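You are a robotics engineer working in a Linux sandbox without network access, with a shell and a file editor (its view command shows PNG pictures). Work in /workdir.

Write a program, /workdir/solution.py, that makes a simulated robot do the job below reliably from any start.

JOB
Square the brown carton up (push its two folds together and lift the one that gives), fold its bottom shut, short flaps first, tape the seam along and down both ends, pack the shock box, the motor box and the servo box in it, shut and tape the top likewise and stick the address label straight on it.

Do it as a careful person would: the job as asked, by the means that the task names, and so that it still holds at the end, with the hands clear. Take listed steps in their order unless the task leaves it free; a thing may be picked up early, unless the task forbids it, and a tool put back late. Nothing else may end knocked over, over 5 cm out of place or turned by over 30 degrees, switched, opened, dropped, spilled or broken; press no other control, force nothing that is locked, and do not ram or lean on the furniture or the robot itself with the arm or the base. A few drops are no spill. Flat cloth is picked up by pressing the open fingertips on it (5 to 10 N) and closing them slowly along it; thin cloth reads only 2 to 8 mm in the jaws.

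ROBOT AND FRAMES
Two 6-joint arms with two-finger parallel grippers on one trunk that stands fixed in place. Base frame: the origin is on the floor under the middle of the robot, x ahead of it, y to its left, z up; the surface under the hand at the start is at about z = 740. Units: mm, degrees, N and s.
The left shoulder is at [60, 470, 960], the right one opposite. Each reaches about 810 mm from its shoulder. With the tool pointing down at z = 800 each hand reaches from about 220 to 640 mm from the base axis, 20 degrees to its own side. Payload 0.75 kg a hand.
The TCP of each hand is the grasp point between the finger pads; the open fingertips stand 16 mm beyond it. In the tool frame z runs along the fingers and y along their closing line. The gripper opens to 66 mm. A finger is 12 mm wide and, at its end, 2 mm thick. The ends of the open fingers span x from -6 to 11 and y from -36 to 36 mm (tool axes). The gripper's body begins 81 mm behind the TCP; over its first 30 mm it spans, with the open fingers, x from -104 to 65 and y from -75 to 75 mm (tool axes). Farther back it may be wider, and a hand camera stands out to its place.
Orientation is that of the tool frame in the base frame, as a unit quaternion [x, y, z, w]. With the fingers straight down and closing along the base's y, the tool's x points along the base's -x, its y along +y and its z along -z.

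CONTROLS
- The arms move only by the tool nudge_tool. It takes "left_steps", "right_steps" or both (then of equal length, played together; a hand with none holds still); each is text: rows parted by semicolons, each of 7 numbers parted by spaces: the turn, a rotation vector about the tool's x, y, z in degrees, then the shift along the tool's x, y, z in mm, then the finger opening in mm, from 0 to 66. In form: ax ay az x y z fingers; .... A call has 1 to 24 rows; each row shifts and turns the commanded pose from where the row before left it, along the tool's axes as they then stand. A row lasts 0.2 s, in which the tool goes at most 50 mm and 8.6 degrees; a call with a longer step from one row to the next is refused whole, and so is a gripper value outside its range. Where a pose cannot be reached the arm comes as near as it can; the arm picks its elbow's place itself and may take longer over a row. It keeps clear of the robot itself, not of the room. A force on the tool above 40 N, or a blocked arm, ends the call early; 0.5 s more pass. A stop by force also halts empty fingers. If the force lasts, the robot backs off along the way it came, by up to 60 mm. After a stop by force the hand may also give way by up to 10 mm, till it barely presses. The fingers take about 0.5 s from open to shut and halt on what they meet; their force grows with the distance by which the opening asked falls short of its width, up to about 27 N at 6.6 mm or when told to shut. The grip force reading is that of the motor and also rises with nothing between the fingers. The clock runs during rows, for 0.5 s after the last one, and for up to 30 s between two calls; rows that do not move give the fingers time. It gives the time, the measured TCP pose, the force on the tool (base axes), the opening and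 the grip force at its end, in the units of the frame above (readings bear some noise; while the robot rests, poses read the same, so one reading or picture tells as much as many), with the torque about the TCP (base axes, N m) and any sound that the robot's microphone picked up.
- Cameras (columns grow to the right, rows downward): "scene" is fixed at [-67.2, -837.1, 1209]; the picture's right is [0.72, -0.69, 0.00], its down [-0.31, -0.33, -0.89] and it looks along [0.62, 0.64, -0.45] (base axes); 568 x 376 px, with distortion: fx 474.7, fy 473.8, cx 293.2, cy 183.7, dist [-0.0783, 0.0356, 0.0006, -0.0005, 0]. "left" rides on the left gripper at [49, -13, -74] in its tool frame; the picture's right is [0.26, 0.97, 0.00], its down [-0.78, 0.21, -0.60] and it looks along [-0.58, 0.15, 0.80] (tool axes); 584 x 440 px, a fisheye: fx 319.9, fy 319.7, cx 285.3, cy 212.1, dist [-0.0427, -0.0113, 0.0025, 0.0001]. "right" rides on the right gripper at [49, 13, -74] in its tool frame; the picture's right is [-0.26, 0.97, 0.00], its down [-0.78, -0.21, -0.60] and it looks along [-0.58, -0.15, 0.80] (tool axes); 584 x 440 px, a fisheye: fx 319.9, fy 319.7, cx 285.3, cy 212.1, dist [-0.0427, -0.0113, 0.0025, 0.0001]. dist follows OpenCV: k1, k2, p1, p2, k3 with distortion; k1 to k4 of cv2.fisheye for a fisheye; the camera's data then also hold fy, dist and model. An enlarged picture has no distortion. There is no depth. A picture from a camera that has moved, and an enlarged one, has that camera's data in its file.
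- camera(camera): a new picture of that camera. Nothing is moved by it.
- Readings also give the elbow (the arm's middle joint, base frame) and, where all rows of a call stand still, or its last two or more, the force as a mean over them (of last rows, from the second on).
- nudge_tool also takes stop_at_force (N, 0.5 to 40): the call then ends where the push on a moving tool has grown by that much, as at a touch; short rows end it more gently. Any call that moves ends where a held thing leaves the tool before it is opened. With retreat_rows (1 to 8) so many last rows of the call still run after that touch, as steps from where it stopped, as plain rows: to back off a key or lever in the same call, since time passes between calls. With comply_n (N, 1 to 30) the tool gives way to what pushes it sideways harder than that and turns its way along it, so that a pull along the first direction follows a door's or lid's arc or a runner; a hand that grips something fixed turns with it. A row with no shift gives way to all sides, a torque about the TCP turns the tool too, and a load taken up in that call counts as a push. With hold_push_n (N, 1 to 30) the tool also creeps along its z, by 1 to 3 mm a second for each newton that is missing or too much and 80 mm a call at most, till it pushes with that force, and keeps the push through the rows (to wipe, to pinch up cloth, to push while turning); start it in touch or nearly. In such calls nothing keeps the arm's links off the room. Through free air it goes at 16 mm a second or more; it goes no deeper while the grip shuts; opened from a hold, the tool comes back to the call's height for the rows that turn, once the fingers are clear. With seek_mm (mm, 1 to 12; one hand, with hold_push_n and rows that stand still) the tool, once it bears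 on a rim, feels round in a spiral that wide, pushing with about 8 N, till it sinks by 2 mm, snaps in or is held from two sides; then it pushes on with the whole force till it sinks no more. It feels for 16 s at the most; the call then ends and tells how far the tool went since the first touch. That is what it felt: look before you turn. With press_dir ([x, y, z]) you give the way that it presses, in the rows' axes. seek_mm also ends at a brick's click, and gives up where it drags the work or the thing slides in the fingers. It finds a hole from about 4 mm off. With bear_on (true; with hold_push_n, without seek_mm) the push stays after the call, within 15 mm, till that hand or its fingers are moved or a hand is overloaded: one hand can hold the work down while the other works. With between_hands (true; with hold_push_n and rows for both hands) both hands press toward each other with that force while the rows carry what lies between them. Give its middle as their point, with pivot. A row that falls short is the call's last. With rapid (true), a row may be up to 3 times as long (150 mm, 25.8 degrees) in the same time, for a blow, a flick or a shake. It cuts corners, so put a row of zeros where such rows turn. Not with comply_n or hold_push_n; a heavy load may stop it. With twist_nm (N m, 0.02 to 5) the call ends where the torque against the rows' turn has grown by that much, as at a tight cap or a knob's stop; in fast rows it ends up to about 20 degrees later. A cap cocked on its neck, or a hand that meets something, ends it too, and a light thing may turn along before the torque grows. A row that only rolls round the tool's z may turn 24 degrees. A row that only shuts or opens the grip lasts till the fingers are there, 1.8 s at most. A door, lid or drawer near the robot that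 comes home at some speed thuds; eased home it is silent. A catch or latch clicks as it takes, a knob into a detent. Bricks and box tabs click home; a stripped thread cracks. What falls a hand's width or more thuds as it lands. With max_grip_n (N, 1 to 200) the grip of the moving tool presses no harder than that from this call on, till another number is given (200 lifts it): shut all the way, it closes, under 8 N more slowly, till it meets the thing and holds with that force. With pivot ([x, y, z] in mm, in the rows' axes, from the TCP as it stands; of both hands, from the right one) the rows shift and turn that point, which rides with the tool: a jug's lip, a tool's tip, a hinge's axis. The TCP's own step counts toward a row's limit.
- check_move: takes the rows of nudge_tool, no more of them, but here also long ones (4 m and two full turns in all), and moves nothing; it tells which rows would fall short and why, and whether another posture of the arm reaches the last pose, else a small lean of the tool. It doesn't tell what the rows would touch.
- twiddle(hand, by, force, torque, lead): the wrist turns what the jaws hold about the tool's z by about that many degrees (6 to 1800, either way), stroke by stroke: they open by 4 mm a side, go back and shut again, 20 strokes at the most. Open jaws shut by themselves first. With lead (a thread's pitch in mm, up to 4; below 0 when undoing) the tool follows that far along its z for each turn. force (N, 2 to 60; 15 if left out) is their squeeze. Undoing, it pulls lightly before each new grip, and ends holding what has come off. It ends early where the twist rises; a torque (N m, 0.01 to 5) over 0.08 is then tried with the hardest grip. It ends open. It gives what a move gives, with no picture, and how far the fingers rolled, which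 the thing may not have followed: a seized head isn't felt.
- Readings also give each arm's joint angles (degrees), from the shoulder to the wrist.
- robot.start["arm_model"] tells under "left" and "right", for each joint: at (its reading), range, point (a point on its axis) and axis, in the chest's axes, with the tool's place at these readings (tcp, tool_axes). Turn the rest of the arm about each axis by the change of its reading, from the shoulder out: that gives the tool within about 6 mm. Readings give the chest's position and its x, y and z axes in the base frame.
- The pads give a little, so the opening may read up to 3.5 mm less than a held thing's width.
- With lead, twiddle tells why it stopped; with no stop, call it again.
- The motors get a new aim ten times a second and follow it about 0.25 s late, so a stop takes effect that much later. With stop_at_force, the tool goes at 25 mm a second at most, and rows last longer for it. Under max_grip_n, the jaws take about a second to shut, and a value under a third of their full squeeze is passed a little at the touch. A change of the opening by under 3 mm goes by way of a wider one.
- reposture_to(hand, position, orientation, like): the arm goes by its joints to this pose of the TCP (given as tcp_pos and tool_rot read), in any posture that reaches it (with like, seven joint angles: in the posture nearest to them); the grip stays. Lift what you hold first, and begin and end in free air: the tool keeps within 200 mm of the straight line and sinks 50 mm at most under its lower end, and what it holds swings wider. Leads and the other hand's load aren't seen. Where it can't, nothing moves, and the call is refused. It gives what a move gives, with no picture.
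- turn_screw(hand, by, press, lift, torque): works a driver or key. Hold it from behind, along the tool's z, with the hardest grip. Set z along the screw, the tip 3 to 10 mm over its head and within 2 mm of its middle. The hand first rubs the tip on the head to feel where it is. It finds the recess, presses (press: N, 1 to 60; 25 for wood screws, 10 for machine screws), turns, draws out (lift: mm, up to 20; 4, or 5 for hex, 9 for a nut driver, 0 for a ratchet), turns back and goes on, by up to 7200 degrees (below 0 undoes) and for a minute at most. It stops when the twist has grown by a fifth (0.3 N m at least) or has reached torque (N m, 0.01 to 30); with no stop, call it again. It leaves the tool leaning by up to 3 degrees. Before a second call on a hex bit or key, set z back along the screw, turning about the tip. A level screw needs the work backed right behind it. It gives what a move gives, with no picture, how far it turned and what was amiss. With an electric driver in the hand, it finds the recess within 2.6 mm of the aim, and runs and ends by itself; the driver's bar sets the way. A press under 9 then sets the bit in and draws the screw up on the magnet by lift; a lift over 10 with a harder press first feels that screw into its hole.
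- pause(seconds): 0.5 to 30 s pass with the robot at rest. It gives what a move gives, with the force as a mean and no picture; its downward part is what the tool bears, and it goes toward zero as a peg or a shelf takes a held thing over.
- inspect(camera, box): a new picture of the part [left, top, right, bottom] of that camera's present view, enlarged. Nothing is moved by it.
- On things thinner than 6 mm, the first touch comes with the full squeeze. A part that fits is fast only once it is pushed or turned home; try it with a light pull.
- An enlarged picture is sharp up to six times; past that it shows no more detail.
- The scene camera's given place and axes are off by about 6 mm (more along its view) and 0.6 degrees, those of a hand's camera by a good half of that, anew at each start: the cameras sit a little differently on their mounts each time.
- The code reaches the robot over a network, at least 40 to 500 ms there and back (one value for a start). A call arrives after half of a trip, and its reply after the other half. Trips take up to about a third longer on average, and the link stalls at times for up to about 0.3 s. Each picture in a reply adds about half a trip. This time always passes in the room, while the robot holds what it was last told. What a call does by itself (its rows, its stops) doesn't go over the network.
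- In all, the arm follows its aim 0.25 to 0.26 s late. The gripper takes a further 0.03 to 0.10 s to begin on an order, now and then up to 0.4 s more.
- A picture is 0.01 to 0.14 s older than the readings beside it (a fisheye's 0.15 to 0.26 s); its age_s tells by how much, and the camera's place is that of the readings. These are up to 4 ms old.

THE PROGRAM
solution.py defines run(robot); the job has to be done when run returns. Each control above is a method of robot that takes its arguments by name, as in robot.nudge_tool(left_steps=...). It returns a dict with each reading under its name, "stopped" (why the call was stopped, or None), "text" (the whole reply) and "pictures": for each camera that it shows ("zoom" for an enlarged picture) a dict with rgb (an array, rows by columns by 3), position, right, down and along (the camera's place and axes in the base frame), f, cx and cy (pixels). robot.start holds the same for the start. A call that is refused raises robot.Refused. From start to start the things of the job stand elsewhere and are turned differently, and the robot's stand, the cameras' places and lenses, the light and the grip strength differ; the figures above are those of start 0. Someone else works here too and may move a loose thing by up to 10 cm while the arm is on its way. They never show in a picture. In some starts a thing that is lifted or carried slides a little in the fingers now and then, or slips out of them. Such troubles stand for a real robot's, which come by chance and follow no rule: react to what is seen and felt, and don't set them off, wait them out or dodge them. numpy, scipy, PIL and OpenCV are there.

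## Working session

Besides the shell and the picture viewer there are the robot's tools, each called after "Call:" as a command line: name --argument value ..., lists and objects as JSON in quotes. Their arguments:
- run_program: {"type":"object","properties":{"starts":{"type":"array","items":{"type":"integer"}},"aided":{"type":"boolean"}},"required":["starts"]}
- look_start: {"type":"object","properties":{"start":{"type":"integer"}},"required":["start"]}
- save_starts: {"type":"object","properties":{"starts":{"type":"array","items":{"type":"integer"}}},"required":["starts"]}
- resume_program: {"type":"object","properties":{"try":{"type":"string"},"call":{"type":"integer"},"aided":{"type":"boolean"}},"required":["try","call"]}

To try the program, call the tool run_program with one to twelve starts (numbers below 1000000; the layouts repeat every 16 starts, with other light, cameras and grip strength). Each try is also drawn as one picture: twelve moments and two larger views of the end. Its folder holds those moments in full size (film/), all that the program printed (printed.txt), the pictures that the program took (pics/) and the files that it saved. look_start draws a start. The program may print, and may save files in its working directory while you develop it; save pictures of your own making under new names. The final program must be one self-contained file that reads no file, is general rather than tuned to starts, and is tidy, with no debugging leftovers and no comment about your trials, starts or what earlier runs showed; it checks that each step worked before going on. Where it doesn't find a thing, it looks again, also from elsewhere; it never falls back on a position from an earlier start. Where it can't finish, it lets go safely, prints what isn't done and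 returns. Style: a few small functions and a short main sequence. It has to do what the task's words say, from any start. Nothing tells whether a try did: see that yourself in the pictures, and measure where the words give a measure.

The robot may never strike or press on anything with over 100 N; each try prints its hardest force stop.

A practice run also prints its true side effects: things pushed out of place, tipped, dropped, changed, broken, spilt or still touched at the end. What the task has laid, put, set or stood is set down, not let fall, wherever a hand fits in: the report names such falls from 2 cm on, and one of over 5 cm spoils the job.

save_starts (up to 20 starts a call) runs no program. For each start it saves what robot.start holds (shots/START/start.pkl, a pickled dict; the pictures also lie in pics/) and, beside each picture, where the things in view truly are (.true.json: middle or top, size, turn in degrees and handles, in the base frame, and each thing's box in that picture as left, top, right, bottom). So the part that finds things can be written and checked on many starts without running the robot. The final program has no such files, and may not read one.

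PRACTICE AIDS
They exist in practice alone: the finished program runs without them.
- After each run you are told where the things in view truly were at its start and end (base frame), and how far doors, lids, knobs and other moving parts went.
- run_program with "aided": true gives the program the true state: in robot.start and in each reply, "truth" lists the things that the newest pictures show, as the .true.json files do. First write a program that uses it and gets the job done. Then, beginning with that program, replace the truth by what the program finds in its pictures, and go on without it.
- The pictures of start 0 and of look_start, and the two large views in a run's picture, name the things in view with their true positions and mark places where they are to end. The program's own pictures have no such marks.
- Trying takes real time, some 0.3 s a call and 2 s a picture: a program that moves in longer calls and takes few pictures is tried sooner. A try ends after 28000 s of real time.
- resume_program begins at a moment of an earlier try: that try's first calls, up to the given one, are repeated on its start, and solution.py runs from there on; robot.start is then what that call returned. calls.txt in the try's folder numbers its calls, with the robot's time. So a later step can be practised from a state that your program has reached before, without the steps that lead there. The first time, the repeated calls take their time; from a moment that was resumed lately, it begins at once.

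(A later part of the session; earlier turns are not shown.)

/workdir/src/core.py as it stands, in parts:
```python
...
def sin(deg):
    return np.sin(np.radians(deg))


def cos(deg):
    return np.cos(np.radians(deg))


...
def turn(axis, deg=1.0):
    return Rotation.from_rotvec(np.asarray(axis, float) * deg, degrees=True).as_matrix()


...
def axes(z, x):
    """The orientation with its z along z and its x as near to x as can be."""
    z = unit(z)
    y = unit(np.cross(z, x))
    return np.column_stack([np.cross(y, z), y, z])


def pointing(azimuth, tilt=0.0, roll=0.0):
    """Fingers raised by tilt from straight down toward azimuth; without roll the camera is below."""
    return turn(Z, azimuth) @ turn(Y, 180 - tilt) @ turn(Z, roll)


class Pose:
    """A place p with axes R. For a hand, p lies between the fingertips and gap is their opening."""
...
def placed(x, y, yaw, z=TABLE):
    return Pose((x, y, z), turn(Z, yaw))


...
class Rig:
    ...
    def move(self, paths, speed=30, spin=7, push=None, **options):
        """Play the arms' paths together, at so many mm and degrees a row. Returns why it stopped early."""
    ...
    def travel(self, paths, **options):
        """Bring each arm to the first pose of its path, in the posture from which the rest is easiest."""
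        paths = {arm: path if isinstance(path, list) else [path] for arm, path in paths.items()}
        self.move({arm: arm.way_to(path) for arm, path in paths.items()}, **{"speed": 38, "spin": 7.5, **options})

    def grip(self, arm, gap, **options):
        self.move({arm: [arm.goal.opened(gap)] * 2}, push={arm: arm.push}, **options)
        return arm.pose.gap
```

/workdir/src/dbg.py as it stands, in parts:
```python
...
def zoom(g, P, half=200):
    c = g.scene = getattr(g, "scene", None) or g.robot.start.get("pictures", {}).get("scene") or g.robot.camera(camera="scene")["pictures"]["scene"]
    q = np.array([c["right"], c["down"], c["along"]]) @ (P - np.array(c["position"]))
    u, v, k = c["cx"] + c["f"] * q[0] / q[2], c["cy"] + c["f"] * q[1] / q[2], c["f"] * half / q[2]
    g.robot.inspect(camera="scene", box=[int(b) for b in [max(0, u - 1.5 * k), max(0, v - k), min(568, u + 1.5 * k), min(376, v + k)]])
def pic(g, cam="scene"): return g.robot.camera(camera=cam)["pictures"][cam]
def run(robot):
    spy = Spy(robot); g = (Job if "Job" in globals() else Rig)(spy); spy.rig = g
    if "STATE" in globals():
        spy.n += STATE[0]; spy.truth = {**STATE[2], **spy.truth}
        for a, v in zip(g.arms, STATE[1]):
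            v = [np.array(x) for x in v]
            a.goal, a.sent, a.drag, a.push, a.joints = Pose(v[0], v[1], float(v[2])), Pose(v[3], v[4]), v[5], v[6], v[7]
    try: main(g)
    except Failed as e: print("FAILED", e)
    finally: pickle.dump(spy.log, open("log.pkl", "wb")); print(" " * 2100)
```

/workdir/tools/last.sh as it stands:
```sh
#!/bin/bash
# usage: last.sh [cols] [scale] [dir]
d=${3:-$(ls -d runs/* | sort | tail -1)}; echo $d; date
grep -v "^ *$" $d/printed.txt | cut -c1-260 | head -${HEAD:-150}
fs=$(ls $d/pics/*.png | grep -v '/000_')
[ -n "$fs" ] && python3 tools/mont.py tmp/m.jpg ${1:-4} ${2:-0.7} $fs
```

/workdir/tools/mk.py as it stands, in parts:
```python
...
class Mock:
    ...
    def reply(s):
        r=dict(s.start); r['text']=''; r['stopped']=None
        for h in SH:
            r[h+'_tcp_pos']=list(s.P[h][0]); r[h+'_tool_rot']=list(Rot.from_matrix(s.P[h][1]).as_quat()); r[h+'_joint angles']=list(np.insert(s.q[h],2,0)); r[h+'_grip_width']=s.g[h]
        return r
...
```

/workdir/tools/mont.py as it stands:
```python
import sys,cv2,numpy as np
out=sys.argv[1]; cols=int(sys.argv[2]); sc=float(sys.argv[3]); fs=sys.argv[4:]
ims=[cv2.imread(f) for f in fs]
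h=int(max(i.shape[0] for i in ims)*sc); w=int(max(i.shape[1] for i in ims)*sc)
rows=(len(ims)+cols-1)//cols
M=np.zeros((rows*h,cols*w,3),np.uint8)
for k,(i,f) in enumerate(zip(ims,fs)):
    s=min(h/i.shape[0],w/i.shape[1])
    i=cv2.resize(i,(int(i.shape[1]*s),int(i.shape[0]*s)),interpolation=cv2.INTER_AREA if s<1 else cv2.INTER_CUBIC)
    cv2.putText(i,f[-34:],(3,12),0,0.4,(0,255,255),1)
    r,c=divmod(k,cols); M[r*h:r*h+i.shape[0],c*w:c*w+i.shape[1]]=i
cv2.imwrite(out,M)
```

```bash
cd /workdir && grep -v "^ *$" runs/026_start6/printed.txt | grep -v "^{" | cut -c1-200 | tail -n +2
```

```text
5 main r [365 -259 868] e[-0.3 0.9 0.2] r[0 0 0] F[2 3 -3] g66.1
6 main l [487 -65 847] e[-1.9 1. -2.3] r[1 0 0] F[-7 7 1] g59.9
7 main l [487 -64 767] e[-1.9 1.6 -2. ] r[0 0 0] F[-1 0 1] g59.9
7 main r [364 -261 787] e[-1.2 -0.5 -0.5] r[0 0 0] F[-1 -2 3] g66.1
8 main l [488 -66 753] e[-0.6 -0.2 3.6] r[0 0 0] F[-6 7 7] g59.9
8 main r [365 -259 776] e[-0.3 1.  0. ] r[0 0 0] F[-1 -3 3] g66.1
9 main l [489 -67 752] e[0.1 -1.  3.2] r[0 0 -1] F[0 0 16] g60.1
10 main r [365 -259 769] e[-0.2 1.  0. ] r[0 0 0] F[-2 -3 3] g66.1
11   T: carton[ 505 -117  742]y-97.0t0 btf=0 in[ 461 -111  818] gun[ 435 -467  769]y-4.0t0
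12 main r [385 -266 770] e[-3.7 0.7 -1.4] r[0 0 0] F[-7 -4 5] g66.1
13   T: carton[ 507 -116  742]y-96.0t0 bbf=-1 in[ 463 -111  818]
14 main r [386 -268 767] e[-2.7 -1.5 -4.2] r[-1 1 1] F[-6 -3 0] g5.1
15   T: carton[ 514 -113  742]y-93.0t0 bbf=-18 in[ 470 -111  818]
16 main r [411 -266 805] e[-6.3 4.7 -5.3] r[0 0 1] F[0 2 -8] g2.5
17 main r [411 -267 804] e[-6.5 4.6 -5.5] r[0 1 1] F[-1 0 -2] g24.6
18   T: carton[ 515 -114  742]y-92.0t0 bbf=-44 in[ 471 -112  818]
19 main r [446 -274 761] e[-1.9 0.9 -0.5] r[0 0 0] F[-4 -2 4] g20.0
20 main r [449 -274 763] e[1.3 0.6 2.2] r[-1 0 1] F[-6 -4 8] g2.9
21   T: carton[ 522 -111  742]y-88.0t0 bbf=-35 in[ 478 -113  818] rw=2
22 main l [408 135 947] e[-0.5 0.5 -1.9] r[0 0 0] F[4 -4 -1] g59.8
23 main r [453 -66 1013] e[-1.4 -0.1 -4. ] r[0 1 0] F[-2 -6 1] g2.2
24   T: carton[ 527 -116  865]y82.0t105 bbf=-20 bw=177 ftf=1 in[469 -51 849] lw=3 rw=3
25 main r [455 -116 881] e[-1.4 4.  2.3] r[1 0 0] F[-1 2 3] g2.2
26 main r [457 -117 847] e[-0.2 8.2 11.4] r[-2 -2 2] F[-4 -2 12] g2.9
27   T: carton[ 547 -241  779]y-85.0t21 bbf=-14 bw=45 fbf=1 ltf=1 lw=135 rw=135
28 main r [458 -147 994] e[-0.1 -0.3 -4.2] r[0 1 0] F[3 6 -4] g2.6
29   T: carton[ 540 -196  844]y-87.0t39 bbf=-17 bw=108 in[ 493 -151  904] lw=72 rw=72
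30 main r [488 -226 981] e[1.1 -2.6 1.2] r[0 0 0] F[-8 -4 -2] g3.0
31   T: carton[ 457 -243  796]y-77.0t29 bbf=-68 bw=84 in[ 456 -243  884] lw=96 rw=96
32 main r [485 -219 956] e[-1.5 3.8 15.9] r[1 -1 1] F[0 1 4] g2.5
33   T: carton[ 495 -247  771]y-75.0t17 bbf=-80 bw=77 ltf=2 lw=103 rtf=0 rw=103
34 main r [487 -221 936] e[-0.1 2.4 8.6] r[1 -1 1] F[-3 -2 3] g2.5
35   T: carton[ 518 -243  753]y-75.0t8 bbf=-90 bw=76 lw=104 rw=104
36 main r [487 -220 935] e[0.6 2.7 8.3] r[1 -1 1] F[0 0 0] g30.5
37   T: carton[ 572 -200  742]y-84.0t1 bbf=-48 bw=93 ltf=1 lw=87 rw=87
38 main r [487 -223 1014] e[-0.2 0.1 -1.3] r[0 0 0] F[-9 -5 -4] g30.5
39   T: carton[ 572 -200  742]y-84.0t0 bbf=-46 bw=100 lw=80 rw=80
```

View /workdir/tmp/m.jpg

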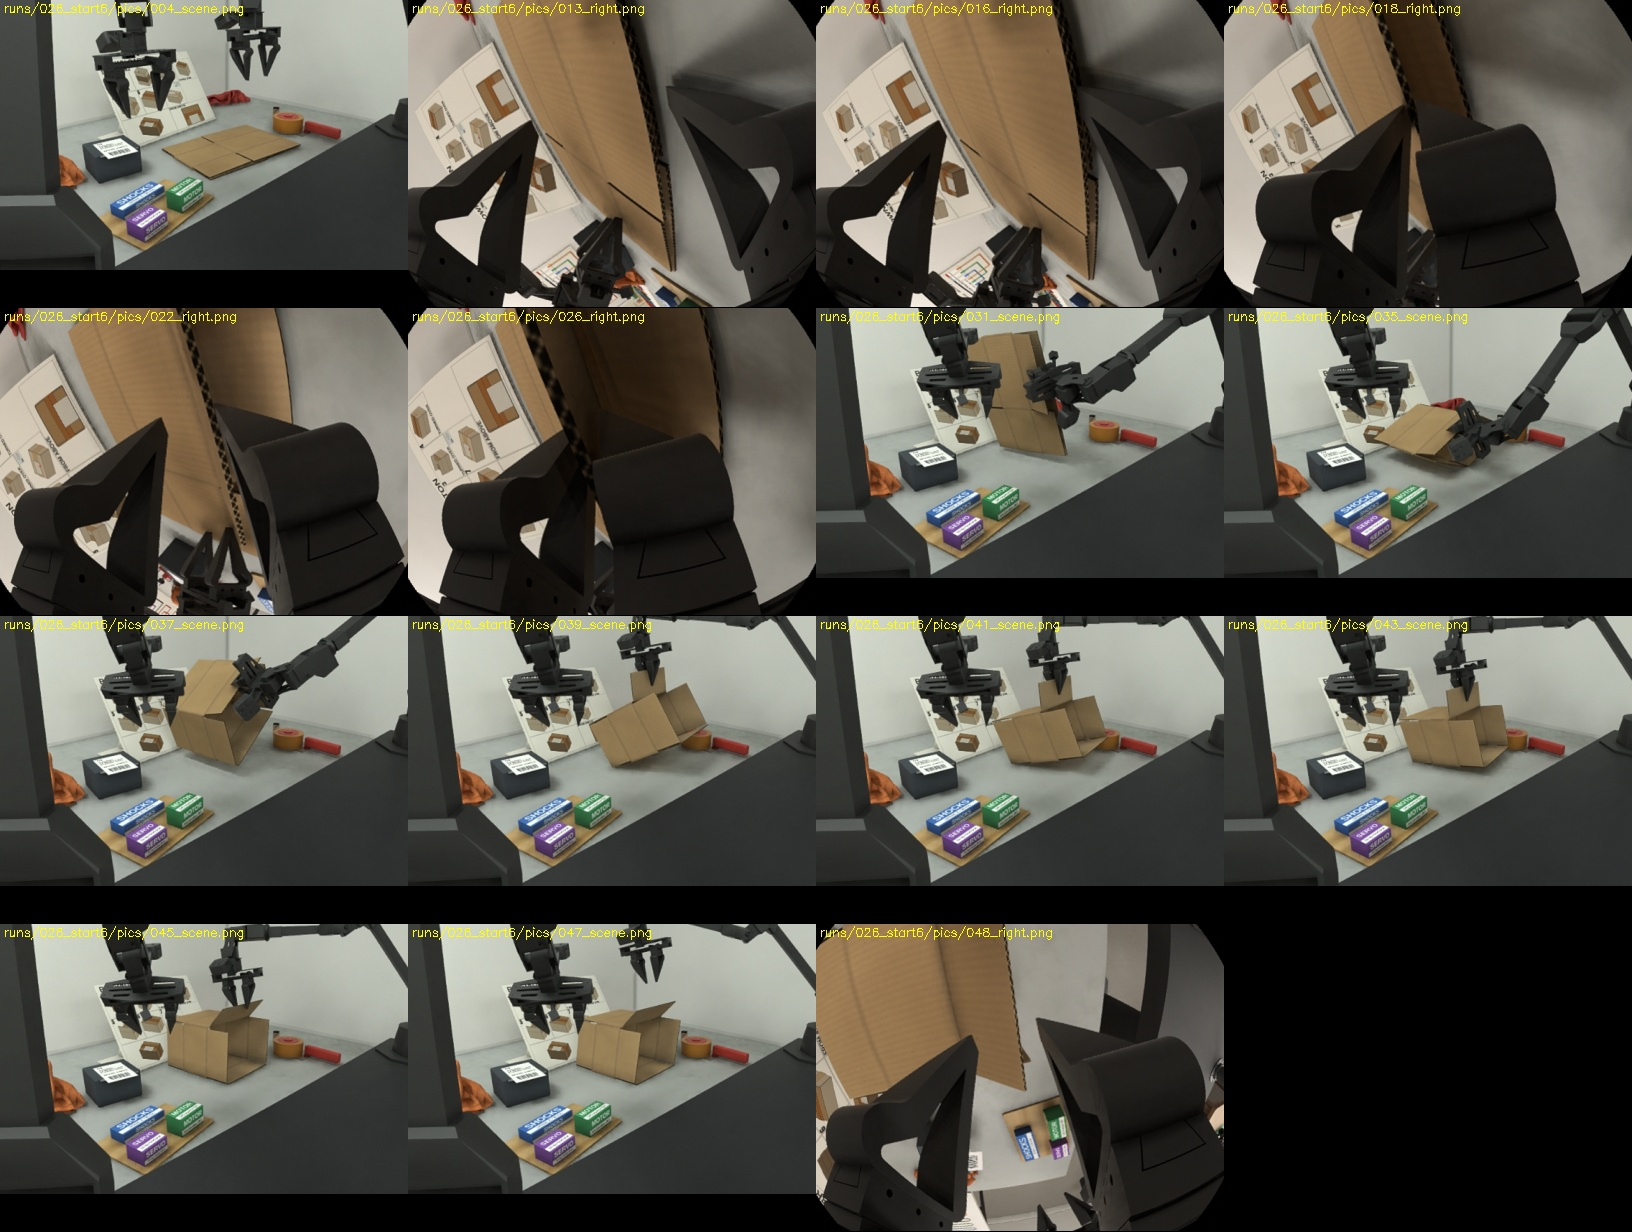

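```bash
cd /workdir && cp src/e1.py src/e1_026.py && cat > src/e1.py <<'E'
def main(g):
    L,R=g.arms
    B=placed(410,-230,105)
    hand=Pose((-13,-76,65),axes(-Z*cos(10)+Y*sin(10),-X))
    way=[Pose(B.p+Z*(125*cos(a)+75*sin(a)+30+a*.3)+X*a,turn(Z,105-a/6)@turn(X,-a))@hand for a in (90,70,50,30,15,0)]
    g.move({R:way[0]},speed=20); pic(g)
    g.move({R:way[1:3]},speed=20); pic(g)
    g.move({R:way[3:]},speed=20); pic(g)
    st=way[-1]+Z*-30
    g.move({R:st+Z*-3},speed=5); pic(g)
    g.grip(R,30); pic(g)
    g.move({R:st+Z*85}); pic(g); pic(g,"right")
    for t in g.robot.truth.values():
        if "wall" in t["name"]: print(t)
E
python3 tools/mk.py e1.py runs/026_start6:29 v
```

```text
call 31  r[  55   11  136 -116   64   61]
call 33  r[ 39  -3 106 -29  45 -42]
call 35  r[ 29  37  49   3 102 -75]
call 37  r[ 29  37  56   3  95 -76]
call 39  r[ 29  37  56   3  95 -76]
call 41  r[ 29  40  33   3 115 -75]
```

Call:
resume_program --try "runs/026_start6" --call 29 --aided true

```text
start 6: the program ran to its end; ended at 73 s after 14 calls; force stops 0; side effects: none; picture: runs/027_start6/film.png
truly, at the start (base frame, mm): brown carton middle [503.0, -113.0, 742.0], turned -97.0 degrees; shock box middle [409.0, 196.0, 758.0], turned -77.0 degrees; brown carton inside top [459.0, -108.0, 818.0], turned -97.0 degrees; motor box middle [344.0, 120.0, 767.0], turned -77.0 degrees; servo box middle [319.0, 233.0, 762.0], turned -77.0 degrees; address label middle [585.0, 154.0, 815.0], turned -96.0 degrees; spares board middle [370.0, 177.0, 743.0], turned -77.0 degrees; brown carton left bottom flap middle [423.0, -73.0, 748.0], turned to 0.0 degrees (shut 90.0, open 0.0); brown carton front bottom flap middle [415.0, -103.0, 742.0], turned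 to 0.0 degrees (shut 90.0, open 0.0); brown carton back bottom flap middle [398.0, -252.0, 751.0], turned to 0.0 degrees (shut 90.0, open 0.0); brown carton left wall middle [507.0, -83.0, 748.0], turned to 2.0 degrees (shut 90.0, open 0.0); label feeder middle [611.0, 151.0, 777.0], turned -96.0 degrees; brown carton right bottom flap middle [398.0, -282.0, 744.0], turned to -0.0 degrees (shut 90.0, open 0.0); brown carton back wall middle [486.0, -262.0, 751.0], turned to 178.0 degrees (shut 90.0, open 0.0); brown carton left top flap middle [591.0, -93.0, 748.0], turned to 0.0 degrees (shut 90.0, open 0.0); brown carton front top flap middle [592.0, -124.0, 742.0], turned to 0.0 degrees (shut 90.0, open 0.0)
truly, at the end (base frame, mm): brown carton middle [337.0, -201.0, 866.0], turned -76.0 degrees; shock box middle [409.0, 196.0, 758.0], turned -77.0 degrees; motor box middle [344.0, 120.0, 767.0], turned -77.0 degrees; servo box middle [319.0, 233.0, 762.0], turned -77.0 degrees; address label middle [585.0, 154.0, 815.0], turned -96.0 degrees; brown carton back bottom flap middle [501.0, -216.0, 953.0], turned to -18.3 degrees (shut 90.0, open 0.0); brown carton right bottom flap middle [438.0, -314.0, 951.0], turned to 0.0 degrees (shut 90.0, open 0.0); brown carton back wall middle [489.0, -218.0, 866.0], turned to 110.7 degrees (shut 90.0, open 0.0); brown carton front bottom flap middle [337.0, -201.0, 955.0], turned to 0.7 degrees (shut 90.0, open 0.0); brown carton left bottom flap middle [389.0, -106.0, 951.0], turned to 0.2 degrees (shut 90.0, open 0.0); brown carton right wall middle [438.0, -314.0, 866.0], turned to 69.3 degrees (shut 90.0, open 0.0); brown carton left wall middle [389.0, -106.0, 866.0], turned to 69.3 degrees (shut 90.0, open 0.0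); spares board middle [370.0, 177.0, 743.0], turned -77.0 degrees; brown carton back top flap middle [488.0, -219.0, 778.0], turned to 1.5 degrees (shut 90.0, open 0.0); brown carton right top flap middle [438.0, -313.0, 782.0], turned to 0.5 degrees (shut 90.0, open 0.0); label feeder middle [611.0, 151.0, 777.0], turned -96.0 degrees
truly, parts that move: brown carton left bottom flap turns from 90 (shut) to 0 (open) degrees: 0 at the start, 0 to 0.2 on the way, 0.2 at the end; brown carton front bottom flap turns from 90 (shut) to 0 (open) degrees: 0 at the start, 0 to 0.7 on the way, 0.7 at the end; brown carton back bottom flap turns from 90 (shut) to 0 (open) degrees: 0 at the start, -51.5 to 0 on the way, -18.3 at the end; brown carton left wall turns from 90 (shut) to 0 (open) degrees: 2 at the start, 2 to 135 on the way, 69.3 at the end; brown carton right bottom flap turns from 90 (shut) to 0 (open) degrees: -0 at the start, -0.1 to 0.1 on the way, 0 at the end; brown carton back wall turns from 90 (shut) to 0 (open) degrees: 178 at the start, 45 to 178 on the way, 110.7 at the end; brown carton left top flap turns from 90 (shut) to 0 (open) degrees: 0 at the start, -1.1 to 0.7 on the way, -1.1 at the end; brown carton front top flap turns from 90 (shut) to 0 (open) degrees: 0 at the start, 0 to 0.6 on the way, 0.1 at the end
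3, 'shut_open': [90.0, 0.0]}
{'name': 'brown carton back wall', 'centre': [489.0, -218.0, 866.0], 'moves': 'turns', 'axis': [0.0, 0.0, 1.0], 'pivot': [512.0, -321.0, 866.0], 'now': 110.7, 'shut_open': [90.0, 0.0]}
{'name': 'brown carton right wall', 'centre': [438.0, -314.0, 866.0], 'moves': 'turns', 'axis': [0.0, 0.0, 1.0], 'pivot': [363.0, -303.0, 866.0], 'now': 69.3, 'shut_open': [90.0, 0.0]}
```

```bash
cd /workdir && sed -i 's/print(" " \* 2100)/print(" " * 2700)/' src/dbg.py && tools/last.sh 4 0.7
```

```text
runs/027_start6
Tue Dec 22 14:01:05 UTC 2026
31 main r [435 -243 946] e[-0.1 -0. -1.9] r[0 0 0] F[2 3 -4] g2.2
32   T: label[585 154 815]y-96.0t0 carton[ 532 -189  806]y-89.0t7 bbf=-17 btf=0 bw=105 fbf=1 in[ 479 -191  876] lbf=0 lw=75 rbf=0 rtf=0 rw=75 motor[344 120 767]y-77.0t0 servo[319 233 762]y-77.0t0 shock[409 196 758]y-77.0t0 board[370 177 743]y-77.0t0
33 main r [459 -245 1020] e[-1.7 -1.6 -3.2] r[-1 0 0] F[-4 -3 -2] g2.2
34   T: carton[ 432 -201  846]y-83.0t34 bbf=-18 in[ 437 -202  935]
35 main r [487 -225 960] e[0.3 -1.9 0.3] r[0 0 0] F[-7 -4 -2] g2.2
36   T: carton[ 335 -202  866]y-76.0t83 bbf=-17 bw=111 in[ 404 -185  919] ltf=-1 lw=69 rw=69
37 main r [490 -224 944] e[3.6 -0.7 16.6] r[1 -2 0] F[5 1 21] g2.4
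38   T: carton[ 330 -203  866]y-76.0t90 bbf=-11 btf=1 in[ 405 -185  911]
39 main r [491 -223 943] e[4.1 -0.2 16.3] r[1 -2 0] F[6 3 1] g30.7
40   T: carton[ 331 -203  866]y-76.0t90 bbf=-18 btf=2 in[ 405 -184  911]
41 main r [486 -225 1014] e[-0.6 -1.7 -0.9] r[0 0 0] F[-10 -5 -4] g30.7
42   T: carton[ 337 -201  866]y-76.0t90 in[ 412 -183  911] feeder[611 151 777]y-96.0t0
{'name': 'brown carton left wall', 'centre': [389.0, -106.0, 866.0], 'moves': 'turns', 'axis': [0.0, 0.0, 1.0], 'pivot': [463.0, -117.0, 866.0], 'now': 69.3, 'shut_open': [90.0, 0.0]}
{'name': 'brown carton back wall', 'centre': [489.0, -218.0, 866.0], 'moves': 'turns', 'axis': [0.0, 0.0, 1.0], 'pivot': [512.0, -321.0, 866.0], 'now': 110.7, 'shut_open': [90.0, 0.0]}
{'name': 'brown carton right wall', 'centre': [438.0, -314.0, 866.0], 'moves': 'turns', 'axis': [0.0, 0.0, 1.0], 'pivot': [363.0, -303.0, 866.0], 'now': 69.3, 'shut_open': [90.0, 0.0]}
```

View /workdir/tmp/m.jpg

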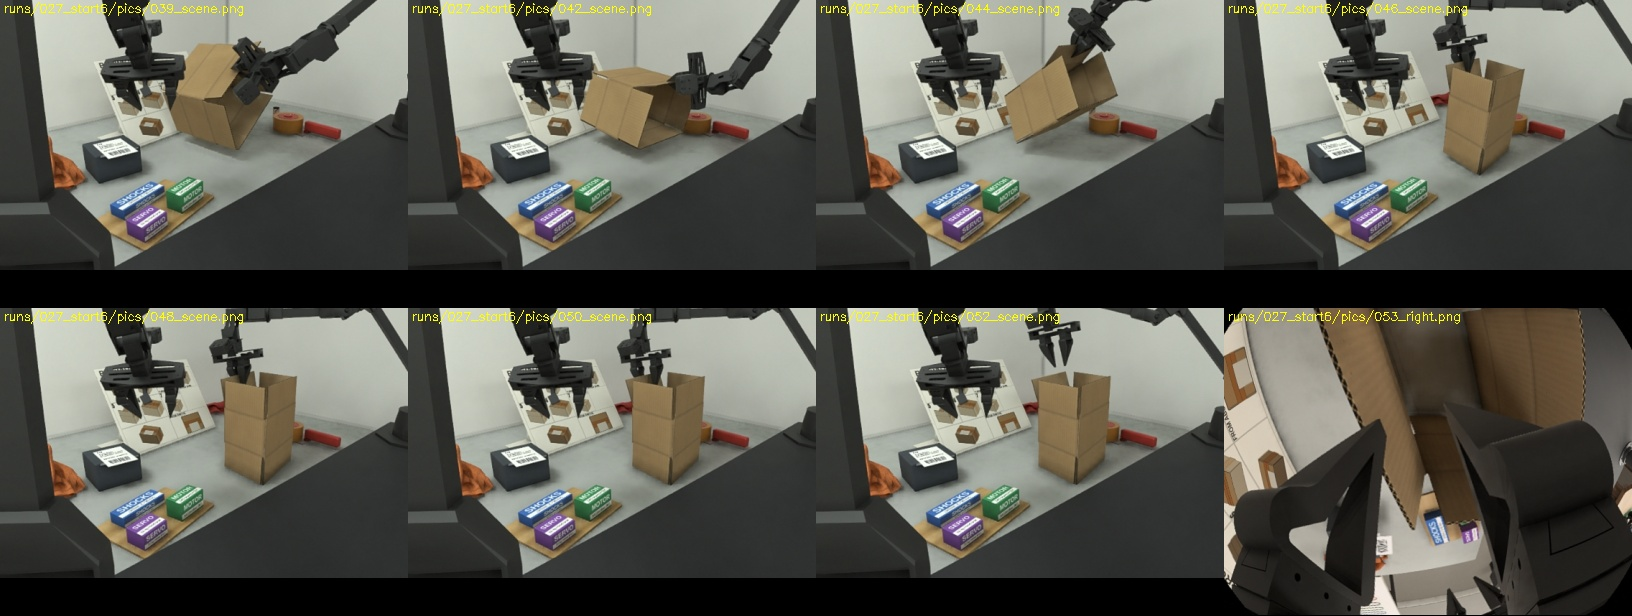

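```bash
cd /workdir && tail -3 runs/027_start6/calls.txt | cut -c1-150 && cp src/e1.py src/e1_027.py && cat >> src/dbg.py <<'E'
def flaps(g):
    pic(g); print("   flaps", *["".join(w[0] for w in n.split()) + f"={t['now']}" for n, t in sorted(g.robot.truth.items()) if "now" in t and abs(t["now"]) > 2], f"t={g.reply['clock']}")
E
cat > src/e1.py <<'E'
def main(g):
    L,R=g.arms
    B=placed(413,-210,95,912)
    def tip(s,phi,r=55,out=0):
        return B@placed(0,0,90+90*s,0)@Pose((-104-out+r*sin(phi)-4*cos(phi),0,r*cos(phi)+4*sin(phi)),pointing(0,45 if s>0 else 20),66)
    both=lambda *a:{L:[tip(1,*x) for x in a],R:[tip(-1,*x) for x in a]}
    g.travel({R:tip(-1,0,55,45)+Z*50}); g.travel({L:tip(1,0,55,45)+Z*50})
    g.move(both((0,55,45))); pic(g)
    g.move(both((0,),(15,),(30,)),speed=8); pic(g)
    g.move(both((45,),(60,)),speed=8); pic(g)
    g.move(both((75,),(90,)),speed=8); zoom(g,B.p)
    g.move(both((60,),(20,)),speed=20); flaps(g)
    g.move(both((60,),(90,)),speed=10); g.robot.pause(seconds=20); flaps(g)
    g.move(both((60,),(20,)),speed=20); flaps(g); g.robot.pause(seconds=10); flaps(g)
    g.move(both((60,),(90,),(112,)),speed=10); g.move({R:[tip(-1,125),tip(-1,138)]},speed=5); flaps(g)
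    g.move(both((100,),(60,),(20,)),speed=20); flaps(g); g.robot.pause(seconds=10); zoom(g,B.p); pic(g,"right"); pic(g,"left")
E
python3 tools/mk.py e1.py runs/027_start6:43 v
```

```text
41 71.8 s nudge_tool
42 72.1 s camera
43 72.6 s camera
call 45  r[  5   2  93  20  83 -92]
call 46  l[ 49  29  64  32  52 -48]
call 47  l[ 49  31  71  36  44 -55] r[  5   5 101  21  75 -95]
call 49  l[ 54  47  43  28  52 -41] r[ 17   6  99  21  70 -85]
call 51  l[ 55  54  33  26  55 -38] r[ 20   8 101  21  66 -83]
call 53  l[ 55  58  31  26  53 -39] r[ 21  11 103  22  62 -84]
call 55  l[ 53  42  48  29  51 -43] r[ 15   5  99  21  72 -86]
call 57  l[ 55  58  30  26  53 -39] r[ 21  11 103  22  62 -84]
call 60  l[ 53  42  48  29  51 -43] r[ 15   5  99  21  72 -86]
call 64  l[ 55  56  36  28  49 -42] r[ 21  12 105  23  58 -86]
call 65  r[ 19  14 108  24  55 -89]
call 67  l[ 53  42  48  29  51 -43] r[ 15   5  99  21  72 -86]
```

Call:
resume_program --try "runs/027_start6" --call 43 --aided true

```text
start 6: the program ran to its end; ended at 149 s after 30 calls; force stops 0; side effects: parcel front bottom is still touched; parcel right bottom is still touched; picture: runs/028_start6/film.png
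truly, at the start (base frame, mm): brown carton middle [503.0, -113.0, 742.0], turned -97.0 degrees; shock box middle [409.0, 196.0, 758.0], turned -77.0 degrees; brown carton inside top [459.0, -108.0, 818.0], turned -97.0 degrees; motor box middle [344.0, 120.0, 767.0], turned -77.0 degrees; servo box middle [319.0, 233.0, 762.0], turned -77.0 degrees; address label middle [585.0, 154.0, 815.0], turned -96.0 degrees; spares board middle [370.0, 177.0, 743.0], turned -77.0 degrees; brown carton left bottom flap middle [423.0, -73.0, 748.0], turned to 0.0 degrees (shut 90.0, open 0.0); brown carton front bottom flap middle [415.0, -103.0, 742.0], turned to 0.0 degrees (shut 90.0, open 0.0); brown carton back bottom flap middle [398.0, -252.0, 751.0], turned to 0.0 degrees (shut 90.0, open 0.0); brown carton left wall middle [507.0, -83.0, 748.0], turned to 2.0 degrees (shut 90.0, open 0.0); label feeder middle [611.0, 151.0, 777.0], turned -96.0 degrees; brown carton right bottom flap middle [398.0, -282.0, 744.0], turned to -0.0 degrees (shut 90.0, open 0.0); brown carton back wall middle [486.0, -262.0, 751.0], turned to 178.0 degrees (shut 90.0, open 0.0); brown carton left top flap middle [591.0, -93.0, 748.0], turned to 0.0 degrees (shut 90.0, open 0.0); brown carton front top flap middle [592.0, -124.0, 742.0], turned to 0.0 degrees (shut 90.0, open 0.0)
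truly, at the end (base frame, mm): brown carton middle [352.0, -333.0, 919.0], turned -13.0 degrees; shock box middle [409.0, 196.0, 758.0], turned -77.0 degrees; brown carton inside top [381.0, -262.0, 874.0], turned -13.0 degrees; motor box middle [344.0, 120.0, 767.0], turned -77.0 degrees; servo box middle [319.0, 233.0, 762.0], turned -77.0 degrees; address label middle [585.0, 154.0, 815.0], turned -96.0 degrees; brown carton front bottom flap middle [358.0, -255.0, 960.0], turned to -1.9 degrees (shut 90.0, open 0.0); brown carton right bottom flap middle [512.0, -260.0, 937.0], turned to 5.2 degrees (shut 90.0, open 0.0); brown carton right wall middle [509.0, -336.0, 901.0], turned to 60.9 degrees (shut 90.0, open 0.0); brown carton back wall middle [466.0, -293.0, 824.0], turned to 119.1 degrees (shut 90.0, open 0.0); brown carton front top flap middle [346.0, -412.0, 878.0], turned to -0.4 degrees (shut 90.0, open 0.0); brown carton left bottom flap middle [315.0, -215.0, 881.0], turned to 1.3 degrees (shut 90.0, open 0.0); brown carton back bottom flap middle [477.0, -211.0, 849.0], turned to -24.6 degrees (shut 90.0, open 0.0); brown carton left wall middle [309.0, -290.0, 842.0], turned to 60.9 degrees (shut 90.0, open 0.0); brown carton right top flap middle [503.0, -412.0, 862.0], turned to -1.3 degrees (shut 90.0, open 0.0); brown carton back top flap middle [459.0, -372.0, 785.0], turned to 2.4 degrees (shut 90.0, open 0.0)
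truly, parts that move: brown carton left bottom flap turns from 90 (shut) to 0 (open) degrees: 0 at the start, 0 to 6 on the way, 1.3 at the end; brown carton front bottom flap turns from 90 (shut) to 0 (open) degrees: 0 at the start, -8.1 to 0.7 on the way, -1.9 at the end; brown carton back bottom flap turns from 90 (shut) to 0 (open) degrees: 0 at the start, -24.7 to 0 on the way, -24.6 at the end; brown carton left wall turns from 90 (shut) to 0 (open) degrees: 2 at the start, 2 to 75.2 on the way, 60.9 at the end; brown carton right bottom flap turns from 90 (shut) to 0 (open) degrees: -0 at the start, -0 to 21.3 on the way, 5.2 at the end; brown carton back wall turns from 90 (shut) to 0 (open) degrees: 178 at the start, 104.8 to 178 on the way, 119.1 at the end; brown carton left top flap turns from 90 (shut) to 0 (open) degrees: 0 at the start, -1.1 to 0.5 on the way, 0.5 at the end; brown carton front top flap turns from 90 (shut) to 0 (open) degrees: 0 at the start, -1.5 to 0.6 on the way, -0.4 at the end
```

```bash
cd /workdir && tools/last.sh 4 0.7
```

```text
runs/028_start6
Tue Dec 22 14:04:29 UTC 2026
45 main r [427 -362 1018] e[0.5 0.1 1.1] r[0 0 0] F[7 1 1] g65.8
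46 main l [398 -56 1014] e[-1.9 1.5 -2.7] r[0 0 0] F[-5 4 -2] g66.1
47 main l [399 -57 966] e[-1.1 0.4 -0.8] r[0 0 0] F[0 1 1] g66.1
47 main r [426 -363 969] e[-0.2 -0.3 1.9] r[0 0 0] F[0 0 3] g65.8
48   T: label[585 154 815]y-96.0t0 carton[ 337 -201  866]y-76.0t90 bbf=-18 btf=2 bw=111 fbf=1 lbf=0 ltf=-1 lw=69 rbf=0 rtf=0 rw=69 motor[344 120 767]y-77.0t0 gun[ 435 -467  769]y-4.0t0 servo[319 233 762]y-77.0t0 shock[409 196 758]y-77.0t0
49 main l [407 -128 960] e[1.1 2.7 -1.1] r[1 0 0] F[-7 10 0] g66.1
49 main r [422 -295 962] e[2.4 -5.8 0.7] r[0 0 -1] F[-3 -3 0] g65.8
50   T: carton[ 383 -215  866]y-48.0t90 bw=128 fbf=-2 ftf=1 in[ 440 -164  911] lbf=6 lw=52 rbf=7 rw=52
51 main l [410 -149 942] e[1.8 2.8 -0.9] r[1 0 0] F[-8 11 1] g66.1
51 main r [426 -276 950] e[7.9 -7.8 7.2] r[0 -1 -1] F[3 -3 10] g65.8
52   T: carton[ 379 -214  866]y-39.0t90 bw=147 fbf=-4 ftf=-1 in[ 427 -154  911] lw=33 rbf=13 rw=33
53 main l [413 -158 918] e[4.7 2.7 2.5] r[0 0 0] F[2 1 4] g66.0
53 main r [429 -264 930] e[11.4 -4.9 14.5] r[1 -3 -1] F[3 -3 15] g65.8
54   T: carton[ 377 -210  866]y-35.0t90 bbf=-20 btf=-1 bw=157 fbf=-3 ftf=-2 in[ 420 -147  911] lbf=2 lw=23 rbf=21 rw=23
56 main l [406 -122 961] e[1. -0.3 -4.5] r[0 0 0] F[7 -10  1] g66.1
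56 main r [420 -300 962] e[-0.9 -1.6 -2.6] r[-1 0 0] F[1 0 -4] g65.8
57   T: carton[ 365 -249  900]y-43.0t109 bw=128 fbf=-7 ftf=0 in[ 425 -186  918] lbf=1 lw=52 rbf=12 rw=52
   flaps bbf=-20.3 bw=127.9 fbf=-7.2 lw=52.1 rbf=11.5 rw=52.1 t=90.5
58 main l [409 -159 914] e[0.6 1.7 -2.2] r[1 0 0] F[-4 7 0] g66.0
58 main r [419 -253 926] e[1.3 6.3 10.1] r[1 -2 1] F[-1 0 13] g65.7
60   T: carton[ 362 -199  870]y-34.0t97 bbf=-24 btf=4 bw=166 fbf=-2 in[ 408 -132  905] lw=14 rbf=18 rw=14
   flaps bbf=-24.5 btf=4.1 bw=166.0 fbf=-2.5 lw=14.0 rbf=17.6 rw=14.0 t=93.4
61 main l [405 -120 960] e[0.1 1.5 -5.1] r[0 0 0] F[7 -10  0] g66.1
61 main r [419 -300 962] e[-1.6 -1.1 -2.8] r[0 0 0] F[0 0 -4] g66.1
62   T: carton[ 368 -243  906]y-47.0t112 bbf=-23 bw=125 fbf=-8 in[ 432 -182  918] lw=55 rbf=8 rtf=-1 rw=55
   flaps bbf=-23.0 btf=4.1 bw=125.1 fbf=-8.1 lw=54.9 rbf=8.5 rw=54.9 t=116.3
64   T: carton[ 370 -243  907]y-48.0t113 bw=124 in[ 434 -183  918] lw=56 rw=56
   flaps bbf=-23.0 btf=4.1 bw=124.2 fbf=-7.9 lw=55.8 rbf=8.3 rw=55.8 t=116.3
65 main l [405 -158 888] e[-3.6 0.6 -7.5] r[1 0 0] F[9 -12 -1] g66.1
65 main r [418 -261 897] e[0.7 -0.1 1.5] r[0 0 0] F[1 2 3] g66.1
66 main r [418 -268 877] e[-0.9 5.7 3.1] r[0 0 0] F[1 2 5] g66.0
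67   T: carton[ 340 -298  848]y-11.0t144 bbf=-25 btf=3 bw=164 fbf=-4 in[ 356 -218  812] ltf=0 lw=16 rbf=5 rw=16
   flaps bbf=-24.7 btf=3.4 bw=164.2 fbf=-4.4 lw=15.8 rbf=4.9 rw=15.8 t=132.9
68 main l [407 -120 961] e[1.5 1.4 -4.4] r[0 0 0] F[7 -10  0] g66.1
68 main r [420 -299 963] e[-0.9 -0.1 -1.9] r[0 0 0] F[1 1 -3] g66.1
69   T: carton[ 351 -332  916]y-13.0t148 btf=2 bw=121 fbf=-2 in[ 379 -261  872] lw=59 rw=59
   flaps bbf=-24.7 btf=2.4 bw=120.9 lw=59.1 rbf=5.2 rw=59.1 t=135.5
71   T: carton[ 352 -333  919]y-13.0t148 bw=119 in[ 381 -262  874] lw=61 rw=61
```

View /workdir/tmp/m.jpg

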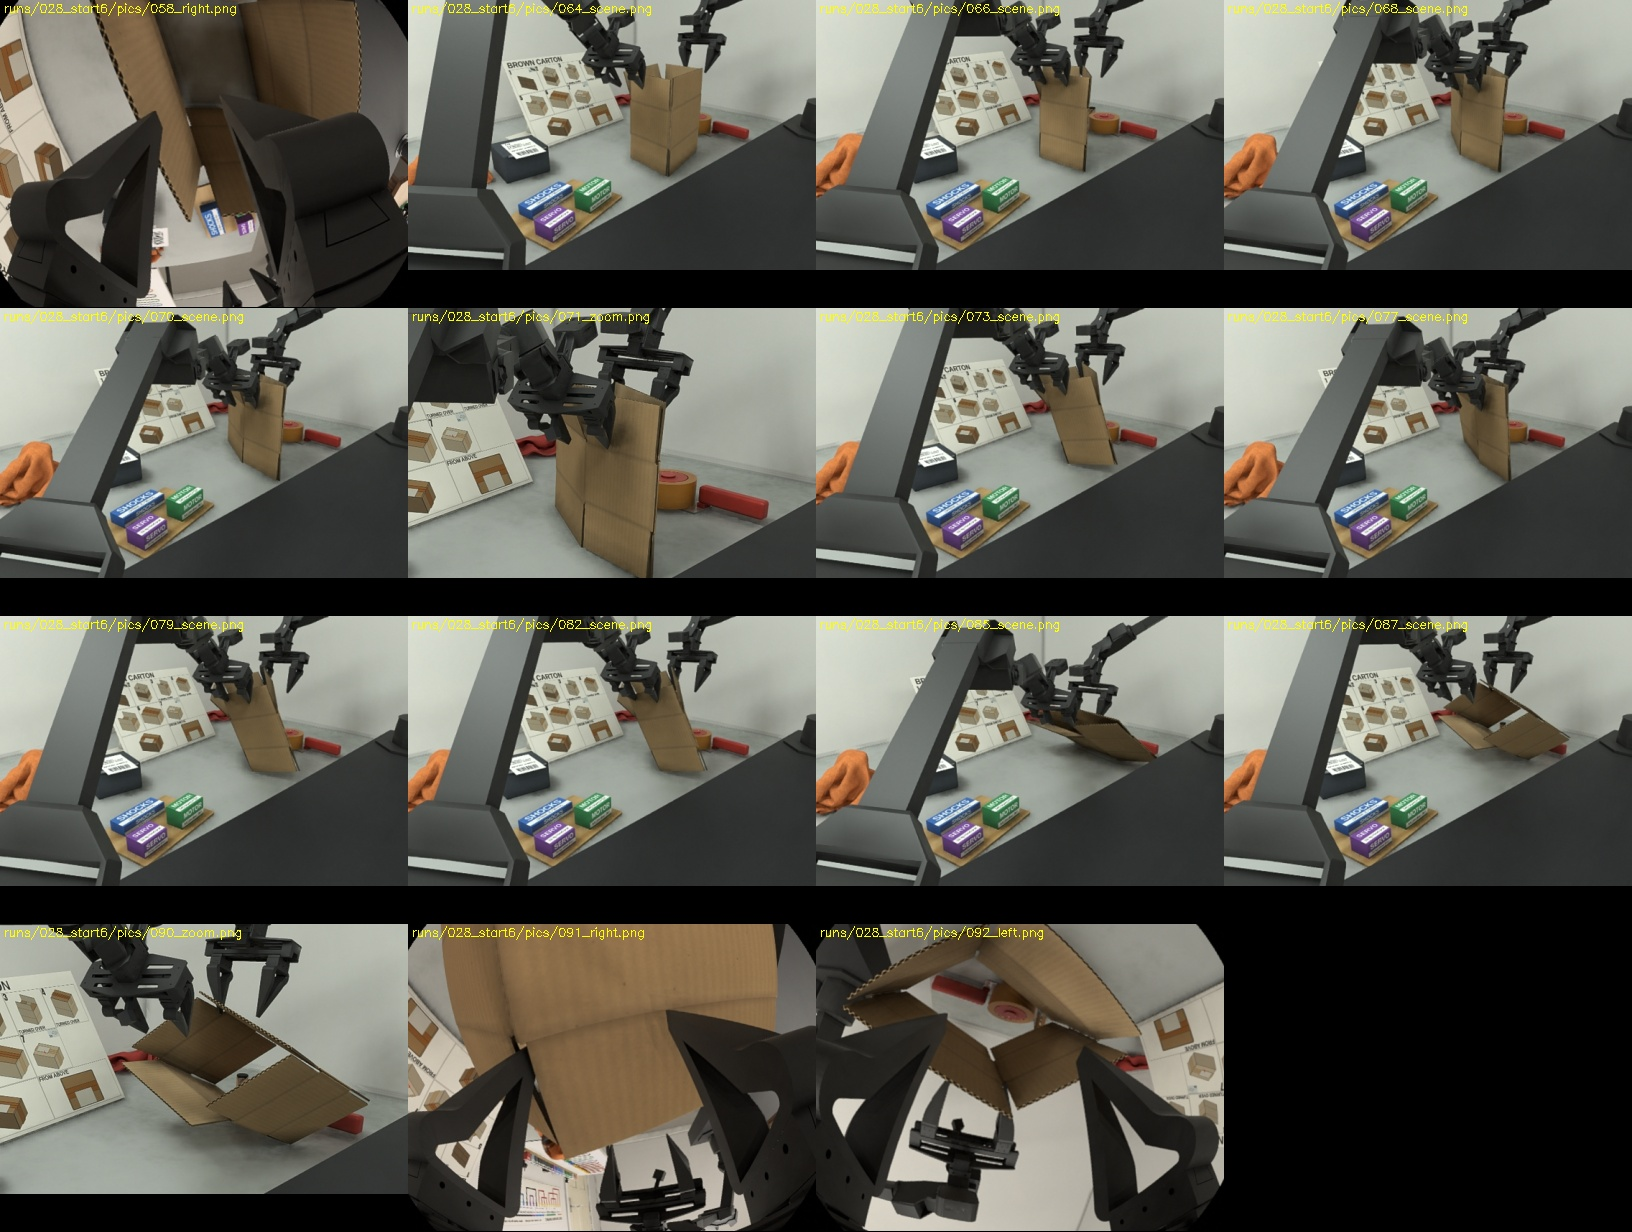

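```bash
cd /workdir && cat > src/e1.py <<'E'
def main(g):
    L,R=g.arms
    B=placed(412,-236,103,913)
    def finger(s,x,y,z,roll=0,gap=66,outer=False,t=65):
        # frame of the hand's own end: x inward from the end wall, y inward from the straddled long wall
        E=B@placed(0,0,90+90*s,0)
        return E@Pose((-104+x,73-y,z),pointing(0,t,180+roll))@Pose((0,(gap/2+1)*(1 if outer else -1),0),gap=gap)
    short=lambda s,phi,r: finger(s,r*sin(phi)-4*cos(phi),38,r*cos(phi)+6*sin(phi))
    g.move({R:B@Pose((-13,-73,25),axes(-Z,-X))},speed=5,spin=3); pic(g)
    g.travel({L:[finger(1,-50,38,62),short(1,90,50)]}); pic(g); pic(g,"left")
    g.move({L:[short(1,0,62),short(1,15,62)]},speed=8); pic(g,"left"); flaps(g)
    g.move({L:[short(1,30,62),short(1,45,60)]},speed=8); pic(g,"left"); flaps(g)
    g.move({L:[short(1,60,56),short(1,75,52),short(1,92,50)]},speed=8); pic(g,"left"); flaps(g)
    g.move({L:[short(1,60,56),short(1,20,62)]},speed=15); flaps(g)
    g.move({L:[short(1,60,56),short(1,92,50)]},speed=15); g.robot.pause(seconds=25); flaps(g)
    g.move({L:[short(1,60,56),short(1,20,62)]},speed=15); flaps(g)
    g.move({L:[short(1,60,56),short(1,92,50),finger(1,48,38,-18,t=45)]},speed=15); flaps(g); zoom(g,B.p)
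    g.move({L:[short(1,92,50),short(1,60,56),short(1,20,62)]},speed=15); flaps(g)
E
python3 tools/mk.py e1.py runs/027_start6:38 v
```

```text
call 40  r[ 29  26  71   0  81 -73]
call 42  l[45 27 85 66 30 67]
call 43  l[46 32 80 80 28 87]
call 46  l[ 49  43  60  63  29 107]
call 49  l[ 51  51  49  56  29 115]
call 52  l[ 51  56  47  61  27 110]
call 55  l[ 49  43  58  62  29 109]
call 57  l[ 51  56  46  61  27 110]
call 60  l[ 49  43  58  62  29 109]
call 62 left/STRETCH=606 l[ 52  64  24  28  45 143]
call 65  l[ 49  43  58  62  29 109]
```

```bash
cd /workdir && sed -i 's/finger(1,48,38,-18,t=45)/finger(1,42,38,-12,t=50)/' src/e1.py && python3 tools/mk.py e1.py runs/027_start6:38
```

```text
clear
```

Call:
resume_program --try "runs/027_start6" --call 38 --aided true

```text
start 6: the program ran to its end; ended at 128 s after 28 calls; force stops 0; side effects: parcel back bottom is still touched; picture: runs/029_start6/film.png
truly, at the start (base frame, mm): brown carton middle [503.0, -113.0, 742.0], turned -97.0 degrees; shock box middle [409.0, 196.0, 758.0], turned -77.0 degrees; brown carton inside top [459.0, -108.0, 818.0], turned -97.0 degrees; motor box middle [344.0, 120.0, 767.0], turned -77.0 degrees; servo box middle [319.0, 233.0, 762.0], turned -77.0 degrees; address label middle [585.0, 154.0, 815.0], turned -96.0 degrees; spares board middle [370.0, 177.0, 743.0], turned -77.0 degrees; brown carton left bottom flap middle [423.0, -73.0, 748.0], turned to 0.0 degrees (shut 90.0, open 0.0); brown carton front bottom flap middle [415.0, -103.0, 742.0], turned to 0.0 degrees (shut 90.0, open 0.0); brown carton back bottom flap middle [398.0, -252.0, 751.0], turned to 0.0 degrees (shut 90.0, open 0.0); brown carton left wall middle [507.0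, -83.0, 748.0], turned to 2.0 degrees (shut 90.0, open 0.0); label feeder middle [611.0, 151.0, 777.0], turned -96.0 degrees; brown carton right bottom flap middle [398.0, -282.0, 744.0], turned to -0.0 degrees (shut 90.0, open 0.0); brown carton back wall middle [486.0, -262.0, 751.0], turned to 178.0 degrees (shut 90.0, open 0.0); brown carton left top flap middle [591.0, -93.0, 748.0], turned to 0.0 degrees (shut 90.0, open 0.0); brown carton front top flap middle [592.0, -124.0, 742.0], turned to 0.0 degrees (shut 90.0, open 0.0)
truly, at the end (base frame, mm): brown carton middle [335.0, -261.0, 866.0], turned -78.0 degrees; shock box middle [409.0, 196.0, 758.0], turned -77.0 degrees; brown carton inside top [411.0, -245.0, 911.0], turned -78.0 degrees; motor box middle [344.0, 120.0, 767.0], turned -77.0 degrees; servo box middle [319.0, 233.0, 762.0], turned -77.0 degrees; address label middle [585.0, 154.0, 815.0], turned -96.0 degrees; brown carton back bottom flap middle [486.0, -230.0, 955.0], turned to -0.4 degrees (shut 90.0, open 0.0); brown carton left bottom flap middle [395.0, -171.0, 936.0], turned to 54.1 degrees (shut 90.0, open 0.0); brown carton back wall middle [486.0, -230.0, 866.0], turned to 90.5 degrees (shut 90.0, open 0.0); brown carton right bottom flap middle [432.0, -350.0, 951.0], turned to 0.0 degrees (shut 90.0, open 0.0); brown carton left wall middle [389.0, -141.0, 866.0], turned to 89.5 degrees (shut 90.0, open 0.0); brown carton front bottom flap middle [336.0, -260.0, 955.0], turned to 0.4 degrees (shut 90.0, open 0.0); brown carton right wall middle [433.0, -350.0, 866.0], turned to 89.5 degrees (shut 90.0, open 0.0); brown carton back top flap middle [486.0, -230.0, 778.0], turned to 0.1 degrees (shut 90.0, open 0.0); brown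 carton left top flap middle [389.0, -140.0, 782.0], turned to -1.0 degrees (shut 90.0, open 0.0); brown carton right top flap middle [432.0, -350.0, 782.0], turned to 0.4 degrees (shut 90.0, open 0.0)
truly, parts that move: brown carton left bottom flap turns from 90 (shut) to 0 (open) degrees: 0 at the start, 0 to 98.9 on the way, 54.1 at the end; brown carton front bottom flap turns from 90 (shut) to 0 (open) degrees: 0 at the start, 0 to 0.7 on the way, 0.4 at the end; brown carton back bottom flap turns from 90 (shut) to 0 (open) degrees: 0 at the start, -17.6 to 0 on the way, -0.4 at the end; brown carton left wall turns from 90 (shut) to 0 (open) degrees: 2 at the start, 2 to 89.5 on the way, 89.5 at the end; brown carton right bottom flap turns from 90 (shut) to 0 (open) degrees: -0 at the start, -0 to -0 on the way, 0 at the end; brown carton back wall turns from 90 (shut) to 0 (open) degrees: 178 at the start, 90.5 to 178 on the way, 90.5 at the end; brown carton left top flap turns from 90 (shut) to 0 (open) degrees: 0 at the start, -1.1 to 0 on the way, -1 at the end; brown carton front top flap turns from 90 (shut) to 0 (open) degrees: 0 at the start, 0 to 1.2 on the way, 1.2 at the end
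```

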